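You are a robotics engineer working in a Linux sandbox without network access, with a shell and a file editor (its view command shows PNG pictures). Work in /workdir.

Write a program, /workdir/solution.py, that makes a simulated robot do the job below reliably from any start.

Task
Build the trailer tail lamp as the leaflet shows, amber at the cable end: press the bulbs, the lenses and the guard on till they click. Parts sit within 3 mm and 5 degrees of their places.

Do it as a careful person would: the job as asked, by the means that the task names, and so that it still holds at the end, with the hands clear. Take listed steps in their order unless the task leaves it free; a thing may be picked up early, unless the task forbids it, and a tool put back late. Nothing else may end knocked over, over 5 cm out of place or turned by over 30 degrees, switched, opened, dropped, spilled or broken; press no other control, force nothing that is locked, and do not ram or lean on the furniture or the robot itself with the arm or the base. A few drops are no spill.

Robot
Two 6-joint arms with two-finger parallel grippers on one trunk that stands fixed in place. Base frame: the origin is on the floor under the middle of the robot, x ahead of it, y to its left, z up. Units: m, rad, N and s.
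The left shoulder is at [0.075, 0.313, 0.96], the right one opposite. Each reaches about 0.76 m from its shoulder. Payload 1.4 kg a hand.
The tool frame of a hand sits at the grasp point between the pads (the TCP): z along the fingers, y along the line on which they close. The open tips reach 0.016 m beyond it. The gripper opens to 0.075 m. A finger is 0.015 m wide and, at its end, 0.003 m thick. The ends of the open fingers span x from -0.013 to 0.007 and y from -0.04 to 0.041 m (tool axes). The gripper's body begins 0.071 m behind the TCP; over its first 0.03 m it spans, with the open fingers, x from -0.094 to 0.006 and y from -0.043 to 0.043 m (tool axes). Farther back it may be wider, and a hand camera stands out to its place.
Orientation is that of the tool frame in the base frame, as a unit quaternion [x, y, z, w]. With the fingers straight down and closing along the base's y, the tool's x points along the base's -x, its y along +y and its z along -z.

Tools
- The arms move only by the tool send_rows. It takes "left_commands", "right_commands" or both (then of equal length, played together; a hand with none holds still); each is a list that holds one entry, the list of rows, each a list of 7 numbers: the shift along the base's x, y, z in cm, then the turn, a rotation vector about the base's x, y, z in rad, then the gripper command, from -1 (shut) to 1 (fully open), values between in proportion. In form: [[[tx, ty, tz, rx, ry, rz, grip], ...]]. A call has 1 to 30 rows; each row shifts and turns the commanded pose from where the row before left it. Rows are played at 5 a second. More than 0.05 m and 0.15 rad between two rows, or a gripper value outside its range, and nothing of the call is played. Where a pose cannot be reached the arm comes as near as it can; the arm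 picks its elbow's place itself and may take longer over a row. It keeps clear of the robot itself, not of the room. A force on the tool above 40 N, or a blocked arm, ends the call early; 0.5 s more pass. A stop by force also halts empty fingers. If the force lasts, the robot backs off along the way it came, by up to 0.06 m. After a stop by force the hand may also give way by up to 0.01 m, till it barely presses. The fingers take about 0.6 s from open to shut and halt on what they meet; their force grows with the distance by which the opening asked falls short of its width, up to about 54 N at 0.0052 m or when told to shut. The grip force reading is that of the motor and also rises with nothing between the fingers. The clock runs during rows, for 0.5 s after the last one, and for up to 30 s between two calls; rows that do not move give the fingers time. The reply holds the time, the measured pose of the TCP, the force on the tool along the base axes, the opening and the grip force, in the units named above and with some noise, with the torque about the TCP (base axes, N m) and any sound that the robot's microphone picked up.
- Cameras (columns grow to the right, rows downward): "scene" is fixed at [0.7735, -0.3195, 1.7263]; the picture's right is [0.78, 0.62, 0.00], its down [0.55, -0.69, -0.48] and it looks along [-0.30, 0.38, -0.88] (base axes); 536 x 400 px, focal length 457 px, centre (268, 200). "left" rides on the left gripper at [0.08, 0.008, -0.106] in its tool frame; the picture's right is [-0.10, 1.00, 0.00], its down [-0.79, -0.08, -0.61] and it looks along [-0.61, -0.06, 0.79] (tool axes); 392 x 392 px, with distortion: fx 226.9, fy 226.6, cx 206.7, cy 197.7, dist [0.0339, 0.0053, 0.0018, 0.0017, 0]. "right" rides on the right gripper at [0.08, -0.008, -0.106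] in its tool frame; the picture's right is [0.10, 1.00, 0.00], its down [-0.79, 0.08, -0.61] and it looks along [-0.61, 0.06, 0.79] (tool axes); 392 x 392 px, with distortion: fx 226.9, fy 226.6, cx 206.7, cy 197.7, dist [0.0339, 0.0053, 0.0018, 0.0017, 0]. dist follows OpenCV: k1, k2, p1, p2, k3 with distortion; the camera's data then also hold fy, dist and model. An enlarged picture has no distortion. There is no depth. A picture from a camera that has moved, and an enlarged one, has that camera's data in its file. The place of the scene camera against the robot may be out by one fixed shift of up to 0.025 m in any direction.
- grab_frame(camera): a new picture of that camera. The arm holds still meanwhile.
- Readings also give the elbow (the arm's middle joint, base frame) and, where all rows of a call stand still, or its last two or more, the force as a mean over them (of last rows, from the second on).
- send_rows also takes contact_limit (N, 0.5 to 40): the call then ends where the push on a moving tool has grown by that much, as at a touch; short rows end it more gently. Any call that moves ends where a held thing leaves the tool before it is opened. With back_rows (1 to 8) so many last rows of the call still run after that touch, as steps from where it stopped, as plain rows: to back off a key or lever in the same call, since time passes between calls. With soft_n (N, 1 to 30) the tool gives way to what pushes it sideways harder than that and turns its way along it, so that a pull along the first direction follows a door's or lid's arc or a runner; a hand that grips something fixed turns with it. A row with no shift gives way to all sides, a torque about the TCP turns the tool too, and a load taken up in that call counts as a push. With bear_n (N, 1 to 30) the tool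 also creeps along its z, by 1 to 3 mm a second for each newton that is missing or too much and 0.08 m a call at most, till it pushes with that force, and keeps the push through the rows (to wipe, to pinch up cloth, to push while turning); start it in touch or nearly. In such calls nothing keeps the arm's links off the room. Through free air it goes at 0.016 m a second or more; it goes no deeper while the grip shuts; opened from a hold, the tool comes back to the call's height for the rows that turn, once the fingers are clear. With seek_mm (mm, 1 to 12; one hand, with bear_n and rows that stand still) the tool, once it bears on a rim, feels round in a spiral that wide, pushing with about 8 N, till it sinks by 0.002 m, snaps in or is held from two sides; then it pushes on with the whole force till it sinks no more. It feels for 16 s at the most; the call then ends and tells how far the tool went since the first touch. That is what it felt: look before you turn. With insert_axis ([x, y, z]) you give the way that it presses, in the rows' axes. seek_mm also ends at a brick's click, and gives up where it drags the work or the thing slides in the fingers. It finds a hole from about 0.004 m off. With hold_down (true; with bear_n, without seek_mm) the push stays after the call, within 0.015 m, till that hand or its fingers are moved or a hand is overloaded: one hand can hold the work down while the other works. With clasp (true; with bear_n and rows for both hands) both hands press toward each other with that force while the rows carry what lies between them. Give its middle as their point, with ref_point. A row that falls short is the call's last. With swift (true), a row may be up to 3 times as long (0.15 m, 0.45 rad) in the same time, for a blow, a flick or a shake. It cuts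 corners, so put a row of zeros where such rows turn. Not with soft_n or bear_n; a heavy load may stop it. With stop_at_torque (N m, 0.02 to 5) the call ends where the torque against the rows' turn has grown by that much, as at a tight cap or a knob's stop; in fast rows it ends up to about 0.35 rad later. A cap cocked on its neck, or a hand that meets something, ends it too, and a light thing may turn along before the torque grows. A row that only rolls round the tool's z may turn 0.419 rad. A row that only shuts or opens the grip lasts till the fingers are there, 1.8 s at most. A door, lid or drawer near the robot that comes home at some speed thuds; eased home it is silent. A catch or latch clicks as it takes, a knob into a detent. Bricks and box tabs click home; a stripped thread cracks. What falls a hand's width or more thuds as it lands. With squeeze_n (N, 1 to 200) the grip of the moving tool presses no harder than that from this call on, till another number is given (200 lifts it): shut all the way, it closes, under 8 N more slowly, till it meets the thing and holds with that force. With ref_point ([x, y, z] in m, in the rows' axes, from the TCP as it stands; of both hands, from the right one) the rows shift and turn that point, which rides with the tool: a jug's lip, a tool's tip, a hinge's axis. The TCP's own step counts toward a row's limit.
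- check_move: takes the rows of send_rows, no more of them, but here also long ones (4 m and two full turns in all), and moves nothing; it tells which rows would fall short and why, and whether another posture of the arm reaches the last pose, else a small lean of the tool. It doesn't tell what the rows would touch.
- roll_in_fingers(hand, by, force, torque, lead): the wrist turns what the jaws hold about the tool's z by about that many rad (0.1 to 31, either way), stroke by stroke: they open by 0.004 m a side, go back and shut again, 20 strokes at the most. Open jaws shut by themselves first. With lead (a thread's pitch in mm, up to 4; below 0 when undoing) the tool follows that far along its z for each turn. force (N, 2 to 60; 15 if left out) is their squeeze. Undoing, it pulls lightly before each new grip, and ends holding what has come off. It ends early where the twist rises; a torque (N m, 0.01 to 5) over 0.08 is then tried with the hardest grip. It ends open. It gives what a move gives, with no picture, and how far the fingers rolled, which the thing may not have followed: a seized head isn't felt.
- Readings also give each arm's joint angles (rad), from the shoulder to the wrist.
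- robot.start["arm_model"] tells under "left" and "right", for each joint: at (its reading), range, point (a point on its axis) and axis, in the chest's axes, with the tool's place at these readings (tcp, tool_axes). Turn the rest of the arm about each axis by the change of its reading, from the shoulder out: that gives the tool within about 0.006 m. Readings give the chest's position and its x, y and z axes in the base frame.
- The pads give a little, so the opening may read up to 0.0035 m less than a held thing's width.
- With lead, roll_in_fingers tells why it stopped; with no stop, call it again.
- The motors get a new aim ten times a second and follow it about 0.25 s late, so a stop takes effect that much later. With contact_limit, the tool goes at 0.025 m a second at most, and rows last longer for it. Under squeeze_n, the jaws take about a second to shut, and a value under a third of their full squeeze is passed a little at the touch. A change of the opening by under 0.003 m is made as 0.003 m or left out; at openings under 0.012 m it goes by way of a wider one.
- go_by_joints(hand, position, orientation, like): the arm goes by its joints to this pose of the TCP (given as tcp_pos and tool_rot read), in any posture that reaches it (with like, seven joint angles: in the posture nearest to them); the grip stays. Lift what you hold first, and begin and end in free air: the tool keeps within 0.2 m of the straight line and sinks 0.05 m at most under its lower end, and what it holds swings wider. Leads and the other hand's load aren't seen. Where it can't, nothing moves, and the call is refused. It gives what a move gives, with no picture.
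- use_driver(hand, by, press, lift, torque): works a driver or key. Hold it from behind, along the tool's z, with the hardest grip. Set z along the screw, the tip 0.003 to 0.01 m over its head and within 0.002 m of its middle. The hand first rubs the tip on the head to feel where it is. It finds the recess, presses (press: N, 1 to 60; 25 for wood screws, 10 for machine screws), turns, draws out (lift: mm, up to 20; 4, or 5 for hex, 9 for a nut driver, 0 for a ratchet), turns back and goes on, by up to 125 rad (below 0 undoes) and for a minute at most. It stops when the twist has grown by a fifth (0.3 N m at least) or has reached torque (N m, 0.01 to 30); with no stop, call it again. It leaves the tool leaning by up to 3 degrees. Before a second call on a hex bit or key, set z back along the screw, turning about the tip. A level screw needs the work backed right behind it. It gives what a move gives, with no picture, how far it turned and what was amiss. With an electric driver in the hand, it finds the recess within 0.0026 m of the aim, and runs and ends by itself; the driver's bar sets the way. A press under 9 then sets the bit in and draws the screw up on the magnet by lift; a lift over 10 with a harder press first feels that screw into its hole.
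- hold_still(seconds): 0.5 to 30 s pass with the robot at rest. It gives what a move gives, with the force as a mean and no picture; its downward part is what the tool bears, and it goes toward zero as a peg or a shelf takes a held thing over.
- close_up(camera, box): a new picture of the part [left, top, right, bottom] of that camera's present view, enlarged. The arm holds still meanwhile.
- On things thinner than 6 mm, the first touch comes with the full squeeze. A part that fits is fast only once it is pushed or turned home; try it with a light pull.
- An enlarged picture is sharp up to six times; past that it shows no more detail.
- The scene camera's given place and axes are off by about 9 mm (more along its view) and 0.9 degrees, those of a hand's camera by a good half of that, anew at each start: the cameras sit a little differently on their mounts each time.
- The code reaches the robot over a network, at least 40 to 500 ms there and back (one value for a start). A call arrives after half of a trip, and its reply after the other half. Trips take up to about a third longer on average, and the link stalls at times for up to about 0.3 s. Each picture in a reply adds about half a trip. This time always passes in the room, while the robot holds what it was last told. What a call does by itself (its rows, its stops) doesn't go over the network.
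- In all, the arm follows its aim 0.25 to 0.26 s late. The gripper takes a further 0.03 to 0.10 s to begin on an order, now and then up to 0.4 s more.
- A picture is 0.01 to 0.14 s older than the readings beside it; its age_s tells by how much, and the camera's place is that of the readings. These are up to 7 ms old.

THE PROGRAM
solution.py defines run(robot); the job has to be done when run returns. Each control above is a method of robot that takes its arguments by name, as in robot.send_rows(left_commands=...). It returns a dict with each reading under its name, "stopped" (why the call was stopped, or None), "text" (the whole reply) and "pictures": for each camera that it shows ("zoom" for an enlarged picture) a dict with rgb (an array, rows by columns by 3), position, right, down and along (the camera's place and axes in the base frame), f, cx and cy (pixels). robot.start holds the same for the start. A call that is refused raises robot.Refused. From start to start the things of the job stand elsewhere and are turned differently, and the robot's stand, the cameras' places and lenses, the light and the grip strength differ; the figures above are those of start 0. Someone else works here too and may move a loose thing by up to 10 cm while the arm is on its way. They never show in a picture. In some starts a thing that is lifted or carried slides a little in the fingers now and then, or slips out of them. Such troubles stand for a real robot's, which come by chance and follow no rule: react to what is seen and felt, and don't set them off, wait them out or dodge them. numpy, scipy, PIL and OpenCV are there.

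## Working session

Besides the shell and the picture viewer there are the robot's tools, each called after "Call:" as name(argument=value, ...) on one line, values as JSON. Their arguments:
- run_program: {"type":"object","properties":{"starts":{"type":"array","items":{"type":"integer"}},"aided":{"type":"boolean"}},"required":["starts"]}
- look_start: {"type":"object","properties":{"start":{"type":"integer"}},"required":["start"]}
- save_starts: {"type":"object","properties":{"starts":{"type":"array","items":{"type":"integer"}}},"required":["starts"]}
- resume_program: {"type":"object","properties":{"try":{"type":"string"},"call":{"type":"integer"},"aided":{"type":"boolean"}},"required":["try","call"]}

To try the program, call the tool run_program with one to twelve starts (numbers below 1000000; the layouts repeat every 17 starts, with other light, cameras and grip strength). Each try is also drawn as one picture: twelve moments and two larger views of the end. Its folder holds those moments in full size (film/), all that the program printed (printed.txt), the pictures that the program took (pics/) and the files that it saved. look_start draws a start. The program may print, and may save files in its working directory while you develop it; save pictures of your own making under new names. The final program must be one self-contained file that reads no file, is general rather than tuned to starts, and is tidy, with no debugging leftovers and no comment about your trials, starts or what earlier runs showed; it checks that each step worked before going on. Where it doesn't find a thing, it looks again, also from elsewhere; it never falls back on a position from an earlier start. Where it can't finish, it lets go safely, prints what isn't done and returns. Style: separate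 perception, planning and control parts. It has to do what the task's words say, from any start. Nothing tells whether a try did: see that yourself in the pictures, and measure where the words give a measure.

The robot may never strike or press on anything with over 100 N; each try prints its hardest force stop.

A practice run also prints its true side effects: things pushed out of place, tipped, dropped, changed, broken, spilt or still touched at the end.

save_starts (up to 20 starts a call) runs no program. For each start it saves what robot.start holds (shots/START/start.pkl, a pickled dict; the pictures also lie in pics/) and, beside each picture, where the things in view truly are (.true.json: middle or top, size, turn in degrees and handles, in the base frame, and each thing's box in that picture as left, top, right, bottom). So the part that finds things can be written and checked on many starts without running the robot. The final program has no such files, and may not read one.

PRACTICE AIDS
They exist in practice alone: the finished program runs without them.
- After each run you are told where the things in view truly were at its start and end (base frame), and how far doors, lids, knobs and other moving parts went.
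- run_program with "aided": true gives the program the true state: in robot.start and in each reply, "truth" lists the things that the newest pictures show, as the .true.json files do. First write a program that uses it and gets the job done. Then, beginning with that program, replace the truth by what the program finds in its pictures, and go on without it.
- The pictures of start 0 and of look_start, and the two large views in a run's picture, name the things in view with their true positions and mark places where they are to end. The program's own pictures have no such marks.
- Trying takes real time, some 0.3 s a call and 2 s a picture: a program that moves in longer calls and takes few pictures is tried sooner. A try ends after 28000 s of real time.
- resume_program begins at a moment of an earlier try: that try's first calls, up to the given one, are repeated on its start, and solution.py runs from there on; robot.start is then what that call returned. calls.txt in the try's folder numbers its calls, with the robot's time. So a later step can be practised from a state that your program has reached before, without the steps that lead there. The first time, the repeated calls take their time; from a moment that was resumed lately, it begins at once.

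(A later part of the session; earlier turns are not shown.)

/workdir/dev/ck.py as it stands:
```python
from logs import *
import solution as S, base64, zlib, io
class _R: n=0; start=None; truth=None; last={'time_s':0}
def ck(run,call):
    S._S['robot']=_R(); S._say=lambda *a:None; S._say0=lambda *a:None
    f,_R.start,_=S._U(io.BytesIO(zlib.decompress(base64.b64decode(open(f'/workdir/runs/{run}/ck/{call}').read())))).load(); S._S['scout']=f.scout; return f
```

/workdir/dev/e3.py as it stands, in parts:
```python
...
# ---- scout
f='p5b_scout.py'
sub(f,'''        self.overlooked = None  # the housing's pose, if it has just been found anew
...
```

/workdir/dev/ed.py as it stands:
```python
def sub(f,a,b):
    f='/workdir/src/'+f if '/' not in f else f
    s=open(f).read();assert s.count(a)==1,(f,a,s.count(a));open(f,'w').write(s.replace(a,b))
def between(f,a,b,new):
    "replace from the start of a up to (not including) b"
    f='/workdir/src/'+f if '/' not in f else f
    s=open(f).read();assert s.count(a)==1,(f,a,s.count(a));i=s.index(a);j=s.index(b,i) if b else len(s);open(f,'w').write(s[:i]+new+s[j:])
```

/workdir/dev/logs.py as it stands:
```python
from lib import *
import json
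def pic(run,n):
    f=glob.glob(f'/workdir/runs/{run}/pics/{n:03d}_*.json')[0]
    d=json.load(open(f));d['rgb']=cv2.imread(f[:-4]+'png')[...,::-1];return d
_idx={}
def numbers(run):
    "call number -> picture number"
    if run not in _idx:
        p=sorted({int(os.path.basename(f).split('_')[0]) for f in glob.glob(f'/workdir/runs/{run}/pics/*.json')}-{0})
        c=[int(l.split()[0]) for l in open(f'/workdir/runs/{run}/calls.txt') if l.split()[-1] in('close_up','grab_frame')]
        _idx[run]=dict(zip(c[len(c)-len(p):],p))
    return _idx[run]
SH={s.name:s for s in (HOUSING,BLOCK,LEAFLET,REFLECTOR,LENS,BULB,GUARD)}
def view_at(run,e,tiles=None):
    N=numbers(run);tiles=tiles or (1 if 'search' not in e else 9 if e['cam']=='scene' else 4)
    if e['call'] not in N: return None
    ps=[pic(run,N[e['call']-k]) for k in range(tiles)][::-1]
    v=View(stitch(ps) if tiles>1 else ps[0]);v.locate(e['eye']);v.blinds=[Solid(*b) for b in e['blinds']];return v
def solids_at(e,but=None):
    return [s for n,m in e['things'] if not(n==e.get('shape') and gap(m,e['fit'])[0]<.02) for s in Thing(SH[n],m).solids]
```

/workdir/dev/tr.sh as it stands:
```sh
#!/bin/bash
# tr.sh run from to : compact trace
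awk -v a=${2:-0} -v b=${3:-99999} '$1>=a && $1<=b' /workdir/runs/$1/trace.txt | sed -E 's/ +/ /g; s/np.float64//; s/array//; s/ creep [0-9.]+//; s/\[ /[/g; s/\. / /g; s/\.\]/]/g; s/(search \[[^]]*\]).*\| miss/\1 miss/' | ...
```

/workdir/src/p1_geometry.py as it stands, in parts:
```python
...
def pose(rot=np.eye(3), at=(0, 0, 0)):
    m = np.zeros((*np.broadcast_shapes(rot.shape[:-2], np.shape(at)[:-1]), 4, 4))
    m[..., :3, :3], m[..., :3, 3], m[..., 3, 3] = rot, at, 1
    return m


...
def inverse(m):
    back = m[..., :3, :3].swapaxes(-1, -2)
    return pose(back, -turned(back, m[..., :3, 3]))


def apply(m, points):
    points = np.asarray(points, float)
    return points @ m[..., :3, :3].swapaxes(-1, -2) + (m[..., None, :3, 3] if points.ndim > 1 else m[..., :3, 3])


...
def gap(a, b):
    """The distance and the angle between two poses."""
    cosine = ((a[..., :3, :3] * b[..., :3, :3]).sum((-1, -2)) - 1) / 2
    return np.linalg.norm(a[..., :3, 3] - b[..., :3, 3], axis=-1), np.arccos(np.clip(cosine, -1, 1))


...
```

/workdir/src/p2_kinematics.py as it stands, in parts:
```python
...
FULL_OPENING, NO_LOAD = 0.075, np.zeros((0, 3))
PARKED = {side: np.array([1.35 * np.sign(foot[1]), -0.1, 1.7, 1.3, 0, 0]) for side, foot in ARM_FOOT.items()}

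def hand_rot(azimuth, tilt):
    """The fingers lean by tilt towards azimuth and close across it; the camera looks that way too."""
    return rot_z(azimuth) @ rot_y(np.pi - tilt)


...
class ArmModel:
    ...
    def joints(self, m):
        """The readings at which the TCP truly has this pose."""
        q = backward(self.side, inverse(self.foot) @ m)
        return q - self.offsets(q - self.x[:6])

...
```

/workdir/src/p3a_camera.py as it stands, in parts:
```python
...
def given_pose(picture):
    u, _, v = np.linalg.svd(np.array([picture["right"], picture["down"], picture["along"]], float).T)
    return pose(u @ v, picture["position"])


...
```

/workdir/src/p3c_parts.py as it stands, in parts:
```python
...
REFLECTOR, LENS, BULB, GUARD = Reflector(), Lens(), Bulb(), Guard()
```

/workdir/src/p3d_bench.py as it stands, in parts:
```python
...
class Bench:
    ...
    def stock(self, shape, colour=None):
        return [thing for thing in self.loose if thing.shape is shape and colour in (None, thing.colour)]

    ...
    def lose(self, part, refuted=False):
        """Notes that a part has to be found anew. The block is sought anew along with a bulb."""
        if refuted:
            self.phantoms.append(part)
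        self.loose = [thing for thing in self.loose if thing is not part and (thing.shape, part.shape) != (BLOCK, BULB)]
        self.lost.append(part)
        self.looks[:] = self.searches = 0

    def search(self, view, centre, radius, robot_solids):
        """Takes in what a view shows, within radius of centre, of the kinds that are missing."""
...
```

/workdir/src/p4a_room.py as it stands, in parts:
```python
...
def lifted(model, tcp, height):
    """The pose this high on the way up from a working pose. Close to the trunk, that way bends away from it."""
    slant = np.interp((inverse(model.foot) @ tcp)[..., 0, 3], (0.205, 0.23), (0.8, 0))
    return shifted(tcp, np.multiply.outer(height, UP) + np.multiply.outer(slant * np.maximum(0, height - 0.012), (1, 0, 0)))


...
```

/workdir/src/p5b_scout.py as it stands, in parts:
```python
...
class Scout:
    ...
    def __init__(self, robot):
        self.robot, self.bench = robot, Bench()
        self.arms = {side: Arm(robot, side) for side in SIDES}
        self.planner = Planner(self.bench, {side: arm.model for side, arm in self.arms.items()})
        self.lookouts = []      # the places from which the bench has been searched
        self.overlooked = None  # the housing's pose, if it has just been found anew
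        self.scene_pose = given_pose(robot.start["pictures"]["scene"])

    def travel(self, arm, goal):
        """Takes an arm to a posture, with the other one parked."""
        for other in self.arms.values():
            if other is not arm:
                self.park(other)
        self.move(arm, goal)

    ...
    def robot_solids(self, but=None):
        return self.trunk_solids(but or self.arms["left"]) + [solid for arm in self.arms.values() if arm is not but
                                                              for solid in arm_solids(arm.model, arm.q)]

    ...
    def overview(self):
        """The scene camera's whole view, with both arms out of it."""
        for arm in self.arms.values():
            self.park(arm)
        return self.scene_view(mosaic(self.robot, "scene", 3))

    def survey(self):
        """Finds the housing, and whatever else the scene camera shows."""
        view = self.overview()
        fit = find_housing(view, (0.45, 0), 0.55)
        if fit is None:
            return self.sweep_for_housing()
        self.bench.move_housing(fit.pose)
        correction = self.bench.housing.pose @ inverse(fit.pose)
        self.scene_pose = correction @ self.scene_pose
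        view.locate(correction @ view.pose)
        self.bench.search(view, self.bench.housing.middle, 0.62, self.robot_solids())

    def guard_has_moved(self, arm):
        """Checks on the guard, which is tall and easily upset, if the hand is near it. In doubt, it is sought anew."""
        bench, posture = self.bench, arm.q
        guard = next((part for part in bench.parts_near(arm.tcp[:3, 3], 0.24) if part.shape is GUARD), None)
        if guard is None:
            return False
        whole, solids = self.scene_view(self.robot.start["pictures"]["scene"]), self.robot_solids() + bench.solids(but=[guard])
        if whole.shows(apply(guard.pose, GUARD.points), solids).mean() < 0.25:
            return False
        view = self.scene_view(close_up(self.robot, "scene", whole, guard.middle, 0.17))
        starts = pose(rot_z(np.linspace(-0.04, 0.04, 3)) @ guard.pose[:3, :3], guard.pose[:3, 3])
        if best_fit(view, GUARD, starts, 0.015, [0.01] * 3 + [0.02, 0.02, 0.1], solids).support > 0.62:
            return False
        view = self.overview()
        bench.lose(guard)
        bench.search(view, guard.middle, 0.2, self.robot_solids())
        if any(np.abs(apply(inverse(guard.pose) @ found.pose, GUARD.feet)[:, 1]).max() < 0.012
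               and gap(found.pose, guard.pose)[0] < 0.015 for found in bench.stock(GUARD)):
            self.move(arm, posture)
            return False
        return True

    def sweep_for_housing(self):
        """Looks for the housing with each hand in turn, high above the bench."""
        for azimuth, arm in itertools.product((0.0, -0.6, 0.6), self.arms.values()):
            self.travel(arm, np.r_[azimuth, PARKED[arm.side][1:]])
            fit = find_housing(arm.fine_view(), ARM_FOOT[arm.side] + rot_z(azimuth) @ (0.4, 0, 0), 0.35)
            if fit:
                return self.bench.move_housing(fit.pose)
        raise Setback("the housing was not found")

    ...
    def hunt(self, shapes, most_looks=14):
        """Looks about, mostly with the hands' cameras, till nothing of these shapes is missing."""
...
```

```bash
cd /workdir/dev && cat ed.py && cat > e4.py <<'E'
from ed import *
sub('p2_kinematics.py','1.35 * np.sign(foot[1])','1.8 * np.sign(foot[1])')
sub('p5b_scout.py','''        self.scene_pose = given_pose(robot.start["pictures"]["scene"])
''','''        self.scene_pose = given_pose(robot.start["pictures"]["scene"])
        self.scene_credit = 0   # how many more false alarms the scene camera may raise; none till it is located
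''')
sub('p5b_scout.py','''        self.scene_pose = correction @ self.scene_pose
''','''        self.scene_pose, self.scene_credit = correction @ self.scene_pose, 4
''')
sub('p5b_scout.py','''        if guard is None:
            return False
        whole''','''        if guard is None or not self.scene_credit:
            return False
        whole''')
between('p5b_scout.py','''        view = self.overview()
        bench.lose(guard)''','''    def sweep_for_housing''','''        view = self.overview()
        bench.lose(guard)
        bench.search(view, guard.middle, 0.2, self.robot_solids())
        self.hunt([GUARD], most_looks=4)
        if not any(np.abs(apply(inverse(guard.pose) @ found.pose, GUARD.feet)[:, 1]).max() < 0.012
                   and gap(found.pose, guard.pose)[0] < 0.015 for found in bench.stock(GUARD)):
            return True
        self.scene_credit -= 1
        self.travel(arm, posture)
        return False

''')
E
python3 e4.py; cd ..; grep -n -A32 "def guard_has_moved" src/p5b_scout.py; for s in 36 41 46 50; do echo == $s; grep -E "=== FIT|!!!|DRAG" runs/032_start$s/trace.txt | cut -c1-150; done
```

```text
def sub(f,a,b):
    f='/workdir/src/'+f if '/' not in f else f
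    s=open(f).read();assert s.count(a)==1,(f,a,s.count(a));open(f,'w').write(s.replace(a,b))
def between(f,a,b,new):
    "replace from the start of a up to (not including) b"
    f='/workdir/src/'+f if '/' not in f else f
    s=open(f).read();assert s.count(a)==1,(f,a,s.count(a));i=s.index(a);j=s.index(b,i) if b else len(s);open(f,'w').write(s[:i]+new+s[j:])
68:    def guard_has_moved(self, arm):
69-        """Checks on the guard, which is tall and easily upset, if the hand is near it. In doubt, it is sought anew."""
70-        bench, posture = self.bench, arm.q
71-        guard = next((part for part in bench.parts_near(arm.tcp[:3, 3], 0.24) if part.shape is GUARD), None)
72-        if guard is None or not self.scene_credit:
73-            return False
74-        whole, solids = self.scene_view(self.robot.start["pictures"]["scene"]), self.robot_solids() + bench.solids(but=[guard])
75-        if whole.shows(apply(guard.pose, GUARD.points), solids).mean() < 0.25:
76-            return False
77-        view = self.scene_view(close_up(self.robot, "scene", whole, guard.middle, 0.17))
78-        starts = pose(rot_z(np.linspace(-0.04, 0.04, 3)) @ guard.pose[:3, :3], guard.pose[:3, 3])
79-        if best_fit(view, GUARD, starts, 0.015, [0.01] * 3 + [0.02, 0.02, 0.1], solids).support > 0.62:
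80-            return False
81-        view = self.overview()
82-        bench.lose(guard)
83-        bench.search(view, guard.middle, 0.2, self.robot_solids())
84-        self.hunt([GUARD], most_looks=4)
85-        if not any(np.abs(apply(inverse(guard.pose) @ found.pose, GUARD.feet)[:, 1]).max() < 0.012
86-                   and gap(found.pose, guard.pose)[0] < 0.015 for found in bench.stock(GUARD)):
87-            return True
88-        self.scene_credit -= 1
89-        self.travel(arm, posture)
90-        return False
91-
92-    def sweep_for_housing(self):
93-        """Looks for the housing with each hand in turn, high above the bench."""
94-        for azimuth, arm in itertools.product((0.0, -0.6, 0.6), self.arms.values()):
95-            self.travel(arm, np.r_[azimuth, PARKED[arm.side][1:]])
96-            fit = find_housing(arm.fine_view(), ARM_FOOT[arm.side] + rot_z(azimuth) @ (0.4, 0, 0), 0.35)
97-            if fit:
98-                return self.bench.move_housing(fit.pose)
99-        raise Setback("the housing was not found")
100-
== 36
  69 === FIT reflector  -0.102 t=181
  99 === FIT reflector  -0.034 t=245
 125 === FIT reflector  0.034 t=291
 153 === FIT reflector  0.102 t=342
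 210 === FIT bulb amber -0.102 t=467
 240 !!! SETBACK the bulb did not go into its seat
 268 === FIT bulb clear -0.034 t=597
 318 === FIT bulb clear 0.034 t=712
 391 === FIT bulb clear 0.102 t=877
 419 !!! LOST guard [509.7  90.3 740. ]
 485 === FIT lens amber -0.102 t=1078
 556 === FIT lens red -0.034 t=1245
 618 === FIT lens red 0.034 t=1396
 618  DRAG ('right cost 0.0 tilt 0 az -77 at [ 762. -138.  740.] w 0', array([-58.5, -13.5,   0. ]))
 634 !!! LOST lens [ 723.1 -148.3  740. ]
 639  DRAG ('right cost 0.2 tilt 0 az 125 at [ 778. -138.  740.] w 0', array([-58.5, -13.2,   0. ]))
 644  DRAG ('right cost 0.0 tilt 0 az 125 at [ 772. -135.  740.] w 0', array([-58.5, -13.5,   0. ]))
 709 === FIT lens clear 0.102 t=1617
 709  DRAG None
 782 !!! SETBACK the lens did not go into its seat
 795 !!! SETBACK the lens did not go into its seat
 832 === FIT guard  0.0 t=1911
== 41
  95 === FIT reflector  -0.102 t=256
 131 === FIT reflector  -0.034 t=340
 163 === FIT reflector  0.034 t=408
 196 === FIT reflector  0.102 t=480
 227 === FIT bulb amber -0.102 t=541
 271 === FIT bulb clear -0.034 t=641
 320 === FIT bulb clear 0.034 t=749
 364 === FIT bulb clear 0.102 t=840
 416 !!! SETBACK the bulb did not go into its seat
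 446 === FIT lens amber -0.102 t=1022
 493 === FIT lens red -0.034 t=1123
 509 !!! SETBACK the fingers missed the lens
 533 !!! SETBACK the fingers missed the lens
 553 !!! SETBACK the fingers missed the lens
 597 === FIT lens red 0.034 t=1392
 640 === FIT lens clear 0.102 t=1489
 693 === FIT guard  0.0 t=1614
== 46
  75 === FIT reflector  -0.102 t=194
  80 !!! LOST reflector [350.2 396.4 740. ]
 115 === FIT reflector  -0.034 t=283
 142 === FIT reflector  0.034 t=337
 174 === FIT reflector  0.102 t=396
 201 === FIT bulb amber -0.102 t=445
 242 === FIT bulb clear -0.034 t=526
 284 === FIT bulb clear 0.034 t=613
 294 !!! SETBACK the left arm was stopped: stopped in row 1 (left hand): the held thing left the tool; the commanded pose is now the measured one
 301 !!! LOST bulb [254.5  89.9 752. ]
 403 !!! LOST bulb [185.1 150.6 752. ]
 528 === FIT bulb clear 0.102 t=1404
 598 === FIT lens amber -0.102 t=1557
 652 === FIT lens red -0.034 t=1682
 668 !!! LOST guard [493.7 137.3 740. ]
 715 === FIT lens red 0.034 t=1813
 759 === FIT lens clear 0.102 t=1917
 807 === FIT guard  0.0 t=2030
== 50
  67 === FIT reflector  -0.102 t=205
 102 === FIT reflector  -0.034 t=295
 134 === FIT reflector  0.034 t=369
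 163 === FIT reflector  0.102 t=436
 197 === FIT bulb amber -0.102 t=520
 267 === FIT bulb clear -0.034 t=700
 340 === FIT bulb clear 0.034 t=903
 405 === FIT bulb clear 0.102 t=1059
 480 === FIT lens amber -0.102 t=1244
 502 !!! SETBACK the lens did not go into its seat
 535 === FIT lens red -0.034 t=1385
 587 === FIT lens red 0.034 t=1526
 619 !!! SETBACK the lens did not go into its seat
 631 !!! SETBACK the lens did not go into its seat
 670 === FIT lens clear 0.102 t=1761
 704 !!! SETBACK the lens did not go into its seat
 735 === FIT guard  0.0 t=1920
```

```bash
cd /workdir && W=170 dev/tr.sh 032_start36 618 660 | cut -c1-190; echo; W=170 dev/tr.sh 032_start41 493 575 | cut -c1-190
```

```text
 618 === FIT lens red 0.034 t=1396
 618 FETCH None
 618 DRAG ('right cost 0.0 tilt 0 az -77 at [762 -138 740] w 0', ([-58.5, -13.5, 0 ]))
 623 scene guard 0.83 [0.1 -0.6 0.6]
 624 shut 0.0
 625 fit lens sup 0.74 q 0.83 [4.1 -0.8 -0.2] [-4 -4 -10]
 627 miss 1.6/-1.2(-9,-2,3N) |
 627 fit lens sup 0.79 q 0.86 [0.5 0.9 0.5] [5 4 -3]
 630 FETCH right cost 1.8 tilt 55 az 7 at [723 -148 740] w 56
 632 scene guard 0.87 [0.2 -1.4 1.3]
 634 fit lens sup 0.24 q 0.31 [14.8 -0.3 9.8] [-3 3 52]
 634 !!! LOST lens [723.1 -148.3 740 ]
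 639 search [733 -155 760] miss [] cpu 4
 639 FETCH None
 639 DRAG ('right cost 0.2 tilt 0 az 125 at [778 -138 740] w 0', ([-58.5, -13.2, 0 ]))
 642 scene guard 0.86 [-0 0.5 -0.4]
 643 shut 0.8
 644 fit lens sup 0.76 q 0.85 [-6.1 3.3 0.1] [11 -10 -19]
 644 FETCH None
 644 DRAG ('right cost 0.0 tilt 0 az 125 at [772 -135 740] w 0', ([-58.5, -13.5, 0 ]))
 646 scene guard 0.85 [0 -0.1 0.1]
 647 shut 0.8
 648 fit lens sup 0.78 q 0.87 [-0.9 -2.8 -0.7] [4 -7 -42]
 650 miss 0.9/4.8(-9,-2,4N) |
 650 fit lens sup 0.76 q 0.84 [-1.4 -1.4 -1.3] [-0 7 7]
 653 FETCH right cost 1.8 tilt 55 az 11 at [726 -150 740] w 56
 656 scene guard 0.85 [0.2 -1 1 ]
 658 fit lens sup 0.78 q 0.85 [-6.4 3.6 2.3] [5 -14 31]
 658 FETCH right cost 1.8 tilt 56 az 18 at [719 -146 740] w 56
 660 scene guard 0.82 [0.2 -1.2 1.2]

 493 === FIT lens red -0.034 t=1123
 493 FETCH right cost 0.4 tilt 0 az -146 at [500 -568 740] w 56
 495 scene guard 0.93 [-1.5 -2.8 2.9]
 497 fit lens sup 0.88 q 0.91 [-0.1 -2.3 2.2] [-8 -4 -16]
 505 miss 1.0/2.9(6,-4,1N) 5.6/12.5 1.1/0.6 1.2/1.4 1.9/-7.4(6,-5,1N) 4.9/-10.1 1.0/2.2(5,-4,-0N) |
 505 fit lens sup 0.80 q 0.86 [-0.2 -0.1 2.1] [-8 -3 -7]
 509 miss v 4.2/12.0 3.5/6.7 4.5/2.5 4.5/2.5
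 509 !!! SETBACK the fingers missed the lens
 509 FETCH right cost 0.6 tilt 0 az 72 at [499 -570 740] w 56
 512 scene guard 0.80 [0.1 0.2 -1 ]
 514 fit lens sup 0.91 q 0.93 [0.7 0.9 2.4] [5 -6 20]
 520 miss 2.6/-2.3 1.3/-1.1 1.2/-1.8(9,-4,-1N) 3.2/9.8 0.5/0.8(7,-2,0N) |
 520 fit lens sup 0.54 q 0.75 [-0.2 1.4 -1.4] [1 9 22]
 529 miss 2.2/6.6 0.7/-3.5 4.6/-9.3(8,-4,-0N) 3.2/-5.5(9,-4,-1N) 5.9/9.2 1.7/-2.9(6,-4,1N) 2.6/-3.1(7,-3,-1N) 0.5/0.6 |
 529 fit lens sup 0.54 q 0.75 [-0.1 -0.1 -1 ] [1 -0 20]
 533 miss v 6.5/14.0 6.4/7.7 7.0/4.0 7.0/4.0
 533 !!! SETBACK the fingers missed the lens
 533 FETCH right cost 1.0 tilt 21 az -99 at [500 -568 740] w 56
 536 scene guard 0.88 [-0.3 -0.5 0 ]
 538 fit lens sup 0.68 q 0.82 [-0.6 -3.8 0.3] [-5 -0 -27]
 549 miss 0.4/3.8 1.7/3.0 1.2/-1.1 2.5/-3.4 1.4/-0.1 2.1/4.5 3.2/-5.4 4.4/-9.1 2.8/6.4 1.7/2.5 |
 549 fit lens sup 0.71 q 0.82 [-0.2 0.3 0.3] [-3 2 -0]
 553 miss v 2.7/5.4 3.8/1.2 3.7/0.8 3.7/0.8
 553 !!! SETBACK the fingers missed the lens
 553 FETCH right cost 1.0 tilt 21 az 29 at [499 -572 740] w 56
 556 scene guard 0.94 [-1.5 -2.7 2.7]
 558 fit lens sup 0.79 q 0.86 [2.3 3.2 1.5] [6 -16 -18]
 564 miss 6.4/18.6 1.9/1.0 1.6/-1.9 1.7/-2.1 0.1/-1.7 |
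 564 fit lens sup 0.76 q 0.85 [0.2 0.5 0.2] [6 -12 9]
 567 miss v 1.6/0.9 1.6/0.9
 567 shut 55.4
 569 fit lens sup 0.78 q 0.85 [-1.3 0.4 1 ] [-10 -6 -1]
 569 fit lens sup 0.73 q 0.82 [-1.6 0 1.3] [-18 -4 -4]
 569 in hand [0.9 -1.3 3.4 -16.6 -5.1 5.5]
 569 PUT right cost 1.0 tilt 22 az -80 at [386 -207 765] w 56
 572 scene guard 0.90 [-0 -0.3 -0.6]
 573 fit housing sup 0.84 q 0.57 [-0.1 -0.4 -0.6] [-1 4 -1]
 574 fit lens sup 0.70 q 0.78 [0.6 1.4 0.6] [16 10 -5]
 574 fit lens sup 0.70 q 0.78 [0.5 1.8 0.8] [17 12 -12]
 574 in hand [0.4 -1.2 4.2 -25.3 -22.8 4 ]
```

```bash
cd /workdir && cat src/p5a_arm.py
```

```text
# ======================================================================================================
# Control, 1: one arm
# ======================================================================================================

FINGERTIPS = [(0, 0, FINGER[0, 0])]


class Setback(Exception):
    """A step did not work; it may be tried again."""


class Blocked(Setback):
    """The hand has come down on something that was not known to be there."""


@dataclass
class Load:
    part: Thing
    hold: Hold          # as the planner takes it to be
    tcp: np.ndarray     # in the part's frame, as last seen
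    firm: bool          # whether the hold is good enough to fit the part
    measured: bool = False  # whether it has been seen since it last touched anything
    refusals: int = 0   # how often it would not go in, held like this


def mosaic(robot, camera, count):
    """A camera's whole view, put together from count x count enlarged parts."""
    size = np.array(robot.start["pictures"][camera]["rgb"].shape[1::-1])
    tile = size / count + 2
    corners = [np.array(cell) / (count - 1) * (size - tile) for cell in itertools.product(range(count), repeat=2)]
    boxes = [[int(round(v)) for v in (*corner, *corner + tile)] for corner in corners]
    return stitch([robot.close_up(camera=camera, box=box)["pictures"]["zoom"] for box in boxes])


def close_up(robot, camera, whole, centre, radius):
    """An enlarged picture of a ball about centre; whole is the camera's present view, or one taken from the same place."""
    half = np.clip(radius * whole.scale(centre), whole.size[1] / 12, whole.size[1] / 2)
    middle = np.clip(whole.project(centre), half, whole.size - half)
    return robot.close_up(camera=camera, box=[int(round(v)) for v in (*middle - half, *middle + half)])["pictures"]["zoom"]


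class Arm:
    """Moves one arm to true poses, closing the loop on its readings, and takes its pictures."""
    # The joints come to rest where expected only if each has just moved one way, against its friction and its play.
    RUN_UP = 0.026      # the way down that does this for the joints that bear the weight
    SWAY = np.array([0.02, 0, 0, 0, 0.03, 0.03])     # the turns that do it for the others
    STIFFNESS = np.array([80, 80, 80, 15, 10, 10])  # of the joints, in N m per rad
    HARDEST_PUSH = 35.0

    def __init__(self, robot, side):
        self.robot, self.side = robot, side
        self.lag = np.zeros(6)      # how far the joints stay short of their command on the way down
        self.load, self.grip, self.clicks = None, 1.0, 0
        self.read(robot.start)
        self.command = forward(side, self.q)
        self.model = ArmModel(side, inverse(self.command) @ given_pose(robot.start["pictures"][side]))

    def read(self, reply):
        """Takes in a reply's readings; the joint angles are refined by the finer reading of the TCP."""
        azimuth, shoulder, _, elbow, pitch, yaw, roll = reply[self.side + "_joint angles"]
        mirror = -1 if self.side == "left" else 1
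        q = np.array([mirror * azimuth, shoulder, elbow, pitch, -mirror * (np.pi / 2 - yaw), mirror * roll])
        points, axes, tcp = skeleton(self.side, q)
        jacobian = np.r_[np.cross(axes, tcp[:3, 3] - points).T / 0.0001, axes.T / 0.0008, np.eye(6) / 0.0007]
        turn = Rotation.from_quat(reply[self.side + "_tool_rot"]).as_matrix() @ tcp[:3, :3].T
        error = np.r_[(reply[self.side + "_tcp_pos"] - tcp[:3, 3]) / 0.0001, rot_log(turn) / 0.0008, np.zeros(6)]
        self.q, self.width = q + np.linalg.lstsq(jacobian, error, rcond=None)[0], reply[self.side + "_width"]
        self.force = np.array(reply[self.side + "_contact_force"])
        self.clicks += any(word in str(reply.get("heard")) for word in ("snap", "click"))

    @property
    def tcp(self):
        return self.model.tcp(self.q)

    @property
    def load_points(self):
        return apply(inverse(self.load.tcp), self.load.part.shape.points) if self.load else NO_LOAD

    def send(self, poses, **options):
        """Plays commanded poses, given in the frame of the readings."""
        rows, last = [], self.command
        for m in poses:
            shift, turn = m[:3, 3] - last[:3, 3], rot_log(m[:3, :3] @ last[:3, :3].T)
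            parts = int(max(np.linalg.norm(shift) / 0.045, np.linalg.norm(turn) / 0.14)) + 1
            row = [float(v) for v in (*shift * 100 / parts, *turn / parts, self.grip)]
            rows += [(row, blend(last, m, (k + 1) / parts)) for k in range(parts)]
            last = m
        for first in range(0, len(rows), 30):
            batch = rows[first:first + 30]
            reply = self.robot.send_rows(**{self.side + "_commands": [[row for row, _ in batch]]}, **options)
            self.read(reply)
            if reply["stopped"] or "out of reach" in reply["text"]:
                self.command = forward(self.side, self.q)
                raise Setback(f"the {self.side} arm was stopped: {reply['stopped'] or 'out of reach'}")
            self.command = batch[-1][1]

    def drive(self, postures):
        """Goes through postures, a row for each, and gives the arm time to come to rest."""
        if not np.isfinite(postures).all():
            raise Setback(f"the {self.side} arm does not reach that far")
        poses = forward(self.side, np.clip(postures, JOINT_LOW + 0.002, JOINT_HIGH - 0.002))
        self.send([*poses, *[poses[-1]] * 3])

    def follow(self, waypoints):
        """Goes through joint waypoints, easing in and out."""
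        corners = np.array([self.q, *waypoints])
        lengths = np.r_[0, np.cumsum(joint_distance(corners[1:], corners[:-1]) + 1e-6)]
        t = np.linspace(0, 1, int(lengths[-1] / 0.1) + 3)[1:]
        marks = lengths[-1] * (0.5 * t + 0.25 * (1 - np.cos(np.pi * t)))
        path = np.array([np.interp(marks, lengths, joint) for joint in corners.T]).T
        self.drive(np.r_[path + np.outer(1 - t, self.lag) + np.outer(t, self.SWAY),
                         corners[-1] + np.outer((1, 0.7, 0.4, 0.15, 0), self.SWAY)])
        self.lag = np.clip(corners[-1] - self.q, -0.06, 0.06)

    def glide(self, tcp, *heights, step=0.004):
        """Goes from height to height on the way up from a working pose."""
        marks = [np.linspace(a, b, int(abs(b - a) / step) + 2)[1:] for a, b in zip(heights, heights[1:])]
        self.drive(self.model.joints(lifted(self.model, tcp, np.concatenate([heights[:1], *marks]))) + self.lag)

    def miss(self, tcp, points):
        """How far points that ride with the hand are from where they would be at this pose: sideways, and above."""
        errors = apply(self.tcp, points) - apply(tcp, points)
        return np.hypot(*errors.T[:2]).max(), errors[:, 2].mean()

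    def settle(self, tcp, height, points, tolerance):
        """Comes down to a height above a working pose, again and again, till the points are in their places."""
        goal = lifted(self.model, tcp, height)
        way = self.model.joints(lifted(self.model, tcp, height + self.RUN_UP * np.r_[0.5, 1, np.linspace(1, 0, 8)]))
        reach = flat_distance(goal[:3, 3], ARM_FOOT[self.side])
        way = way[-1] + (way - way[-1]) * np.interp(reach, (0.42, 0.6), (1, 2))     # friction grows with the load
        sway = np.where(way[1] - way[-1] < -0.005, -self.SWAY, self.SWAY)
        way += np.outer((0.5, 1, 1, 0.75, 0.5, 0.25, 0, 0, 0, 0), sway)
        lag, before = self.lag, np.inf
        for attempt, gain in enumerate((1.0, 0.7, 0.6, 0.5, 0.5, 0.5, 0.5, 0.5, 0.5, 0.5)):
            self.drive(way + self.lag)
            sideways, above = self.miss(goal, points)
            if max(sideways, abs(above) / 3) < tolerance * max(1, attempt / 3):
                return
            if above > max(0.006, 0.7 * before) and self.force[2] > 8:
                self.lag = lag
                self.glide(tcp, height, RISE)
                raise Blocked(f"something is in the way of the {self.side} hand")
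            self.lag, before = np.clip(self.lag - gain * (self.q - way[-1]), -0.1, 0.1), abs(above)
        raise Setback(f"the {self.side} hand does not come to rest where it should")

    def lower(self, tcp, start, end, points, drift=np.inf):
        """Goes down from one height to another, and on till the points are there, are borne, or drift off sideways."""
        self.glide(tcp, start, end, step=0.003)
        goal, depth = lifted(self.model, tcp, end), end
        for _ in range(3):
            sideways, above = self.miss(goal, points)
            if not 0.001 < above < 0.016 or sideways > drift or depth < end - 0.008:
                break
            self.glide(tcp, depth, depth - min(above, 0.005), step=0.002)
            depth -= min(above, 0.005)
        return self.miss(goal, points)

    def shares(self, point):
        """How far each joint has to be sent beyond its place for each newton with which a point of the hand is to push.

        A command that just went deeper would also push sideways.
        """
        joints, axes, read = skeleton(self.side, self.q)
        return np.cross(axes, apply(read, point) - joints) / self.STIFFNESS[:, None]

    def drag(self, tcp, shift):
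        """Bears lightly on what is under the fingertips, and goes by shift."""
        way = self.model.joints(shifted(tcp, np.outer(np.r_[0, 0, 0, np.linspace(0, 1, 20)], shift)))
        self.drive(way + self.lag - self.shares(FINGERTIPS[0]) @ (3 * UP))

    def push(self, tcp, point):
        """Pushes straight down with a point that rides with the hand, ever harder till there is a click; then eases off."""
        start, clicks, force, shares = backward(self.side, self.command), self.clicks, np.zeros(3), self.shares(point)
        while self.clicks == clicks and np.linalg.norm(self.force) < self.HARDEST_PUSH and force[2] > -40:
            drift = apply(self.tcp, point) - apply(tcp, point)
            if drift[2] < -0.012 or np.hypot(*drift[:2]) > 0.007:
                break
            force -= np.r_[np.clip(400 * drift[:2], -1, 1), 2.5]
            self.drive([start + shares @ force])
        self.drive(start + np.outer(np.linspace(1, 0, 6), shares @ force))

    def relax(self):
        """Takes the command back to where the arm is."""
        self.drive([self.q + self.lag])

    def open(self, width):
        self.grip = float(np.clip(2 * width / FULL_OPENING - 1, -1, 1))
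        self.send([self.command])

    def shut(self, squeeze):
        self.grip = -1.0
        self.send([self.command], squeeze_n=squeeze)

    def as_view(self, picture):
        blinds = [solid.placed(inverse(self.model.mount)) for solid in hand_solids(self.width)]
        return View(picture, self.model, self.q, blinds)

    def view(self):
        return self.as_view(self.robot.grab_frame(camera=self.side)["pictures"][self.side])

    def fine_view(self):
        return self.as_view(mosaic(self.robot, self.side, 2))

    def close_view(self, centre, radius):
        whole = self.as_view(self.robot.start["pictures"][self.side])
        return self.as_view(close_up(self.robot, self.side, whole, centre, radius))
```

```bash
cd /workdir/dev && export OMP_NUM_THREADS=1 && sed -n 1,200p trace.py | grep -n -i -E "miss|drive|send|log" | head -30; ls ../runs/032_start41/ck | tr '\n' ' '; cat > t56.py <<'E'
from ck import *
f=ck('032_start41',493)
m=f.scout.arms['right'].model
np.set_printoptions(precision=3,suppress=True,linewidth=160)
for az,tilt in((-146,0),(72,0),(-99,21),(29,21)):
    tcp=S.pose(S.hand_rot(np.radians(az),np.radians(tilt)),(0.5,-0.568,0.772))
    q=m.joints(S.lifted(m,tcp,np.array([0.028+0.026,0.028,0])))
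    print(az,tilt,q[1],q[1]-q[0],q[2]-q[1])
for x,y in((0.3,-0.3),(0.38,-0.3),(0.45,-0.3),(0.5,-0.3),(0.55,-0.3),(0.6,-0.3)):
  for tilt in (0,20,45):
    tcp=S.pose(S.hand_rot(0,np.radians(tilt)),(x,y,0.772))
    q=m.joints(S.lifted(m,tcp,np.array([0.028+0.026,0.028,0])))
    print(x,tilt,q[1][1:4],(q[1]-q[0])[1:4])
E
python3 t56.py
```

```text
6:_LOG = []; _S = {}; _T0 = _time.time()
20:            if odd and (name == 'send_rows' or 'heard' in r): _say('      TEXT', odd[:4])
39:        _LOG.append(dict(call=_S['robot'].n, cam='scene', eye=view.pose, shape='guard', starts=starts, fit=fit.pose, support=fit.support, blinds=[], held=False, things=[(t.shape.name, t.pose) for t in _S['scout'].bench.things()], robot=[(s.points, s.planes) for s in _S['scout'].robot_solids()]))
42:        _say('    fit', shape.name, 'sup %.2f q %.2f' % (fit.support, fit.quality), _mm(fit.pose[:3, 3] - m[:3, 3]), _mm(rot_log(fit.pose[:3, :3] @ m[:3, :3].T)).round(), 'creep %.1f' % (1000 * gap(view.given, forward(view.arm.side, _S['scout'].arms[view.arm.side].q) @ view.arm.given_mount)[0]))
43:        _LOG.append(dict(call=_S['robot'].n, cam=view.arm.side, eye=view.pose, q=view.q, shape=shape.name, starts=starts, reach=reach, spread=spread, finest=finest, favour=favour, fit=fit.pose, support=fit.support, quality=fit.quality,
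59:    _say('  search', _mm(centre).round(), _things(b), '| miss', [a.name + c for a, c in b.missing()], 'cpu %.0f' % _S['cpu'])
60:    _LOG.append(dict(call=_S['robot'].n, search=centre, cam=view.arm.side if view.arm else 'scene', eye=view.pose, blinds=[(s.points, s.planes) for s in view.blinds], things=[(t.shape.name, t.pose) for t in b.things()], truth=_S['robot'].truth))
77:def _missed(r, a, tcp, points): _S.setdefault('miss', []).append('%.1f/%.1f' % (r[0] * 1000, r[1] * 1000) + ('(%.0f,%.0f,%.0fN)' % tuple(a.force) if np.linalg.norm(a.force) > 6 else ''))
78:_wrap(Arm, 'miss', after=_missed)
81:    if _S.get('miss'): _say0('    miss', *_S.pop('miss'))
83:_wrap(Arm, 'lower', lambda *a: _S.setdefault('miss', []).append('v'))
84:_wrap(Arm, 'settle', after=lambda *a: _S['miss'].append('|'))
118:        _say('END t=%d cpu=%d' % (_S['robot'].last['time_s'], _time.process_time())); _pickle.dump(_LOG, open('log.pkl', 'wb'))
113 129 131 144 161 163 176 194 196 208 225 227 240 255 271 286 305 320 335 348 364 375 386 391 404 416 429 446 458 476 493 509 533 553 569 582 597 610 622 640 657 675 693 707 718 95 -146 0 [-0.706  1.186  0.695  1.251 -0.018  1.857] [-0.     0.007  0.09  -0.097 -0.    -0.   ] [-0.     0.026  0.06  -0.086 -0.    -0.   ]
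72 0 [-0.545  1.205  0.658  1.27  -0.018 -1.787] [-0.     0.002  0.1   -0.101 -0.    -0.   ] [-0.     0.024  0.064 -0.088 -0.    -0.   ]
-99 21 [-0.594  1.137  0.777  1.058  0.314  1.122] [-0.     0.013  0.079 -0.091 -0.    -0.   ] [-0.     0.029  0.055 -0.084 -0.    -0.   ]
29 21 [-0.658  1.142  0.766  1.07  -0.352 -1.123] [-0.     0.012  0.081 -0.092 -0.    -0.   ] [-0.     0.029  0.056 -0.085 -0.    -0.   ]
0.3 0 [0.29  2.27  0.575] [ 0.07   0.041 -0.111]
0.3 20 [0.006 2.609 0.174] [ 0.093  0.052 -0.145]
0.3 45 [-0.19   3.026 -0.473] [ 0.21   0.06  -0.269]
0.38 0 [0.532 1.899 0.704] [ 0.054  0.037 -0.091]
0.38 20 [0.273 2.29  0.223] [ 0.071  0.042 -0.113]
0.38 45 [ 0.129  2.736 -0.514] [ 0.134  0.036 -0.17 ]
0.45 0 [0.759 1.506 0.869] [ 0.042  0.039 -0.081]
0.45 20 [0.485 1.972 0.327] [ 0.056  0.037 -0.094]
0.45 45 [ 0.327  2.454 -0.432] [ 0.097  0.027 -0.124]
0.5 0 [0.957 1.14  1.037] [ 0.032  0.047 -0.079]
0.5 20 [0.64  1.712 0.431] [ 0.048  0.037 -0.085]
0.5 45 [ 0.458  2.236 -0.348] [ 0.08   0.024 -0.104]
0.55 0 [1.305 0.459 1.368] [nan nan nan]
0.55 20 [0.813 1.405 0.565] [ 0.039  0.04  -0.08 ]
0.55 45 [ 0.591  2.001 -0.246] [ 0.068  0.022 -0.089]
0.6 0 [nan nan nan] [nan nan nan]
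0.6 20 [1.03  0.998 0.754] [ 0.026  0.055 -0.081]
0.6 45 [ 0.732  1.738 -0.126] [ 0.058  0.022 -0.079]
```

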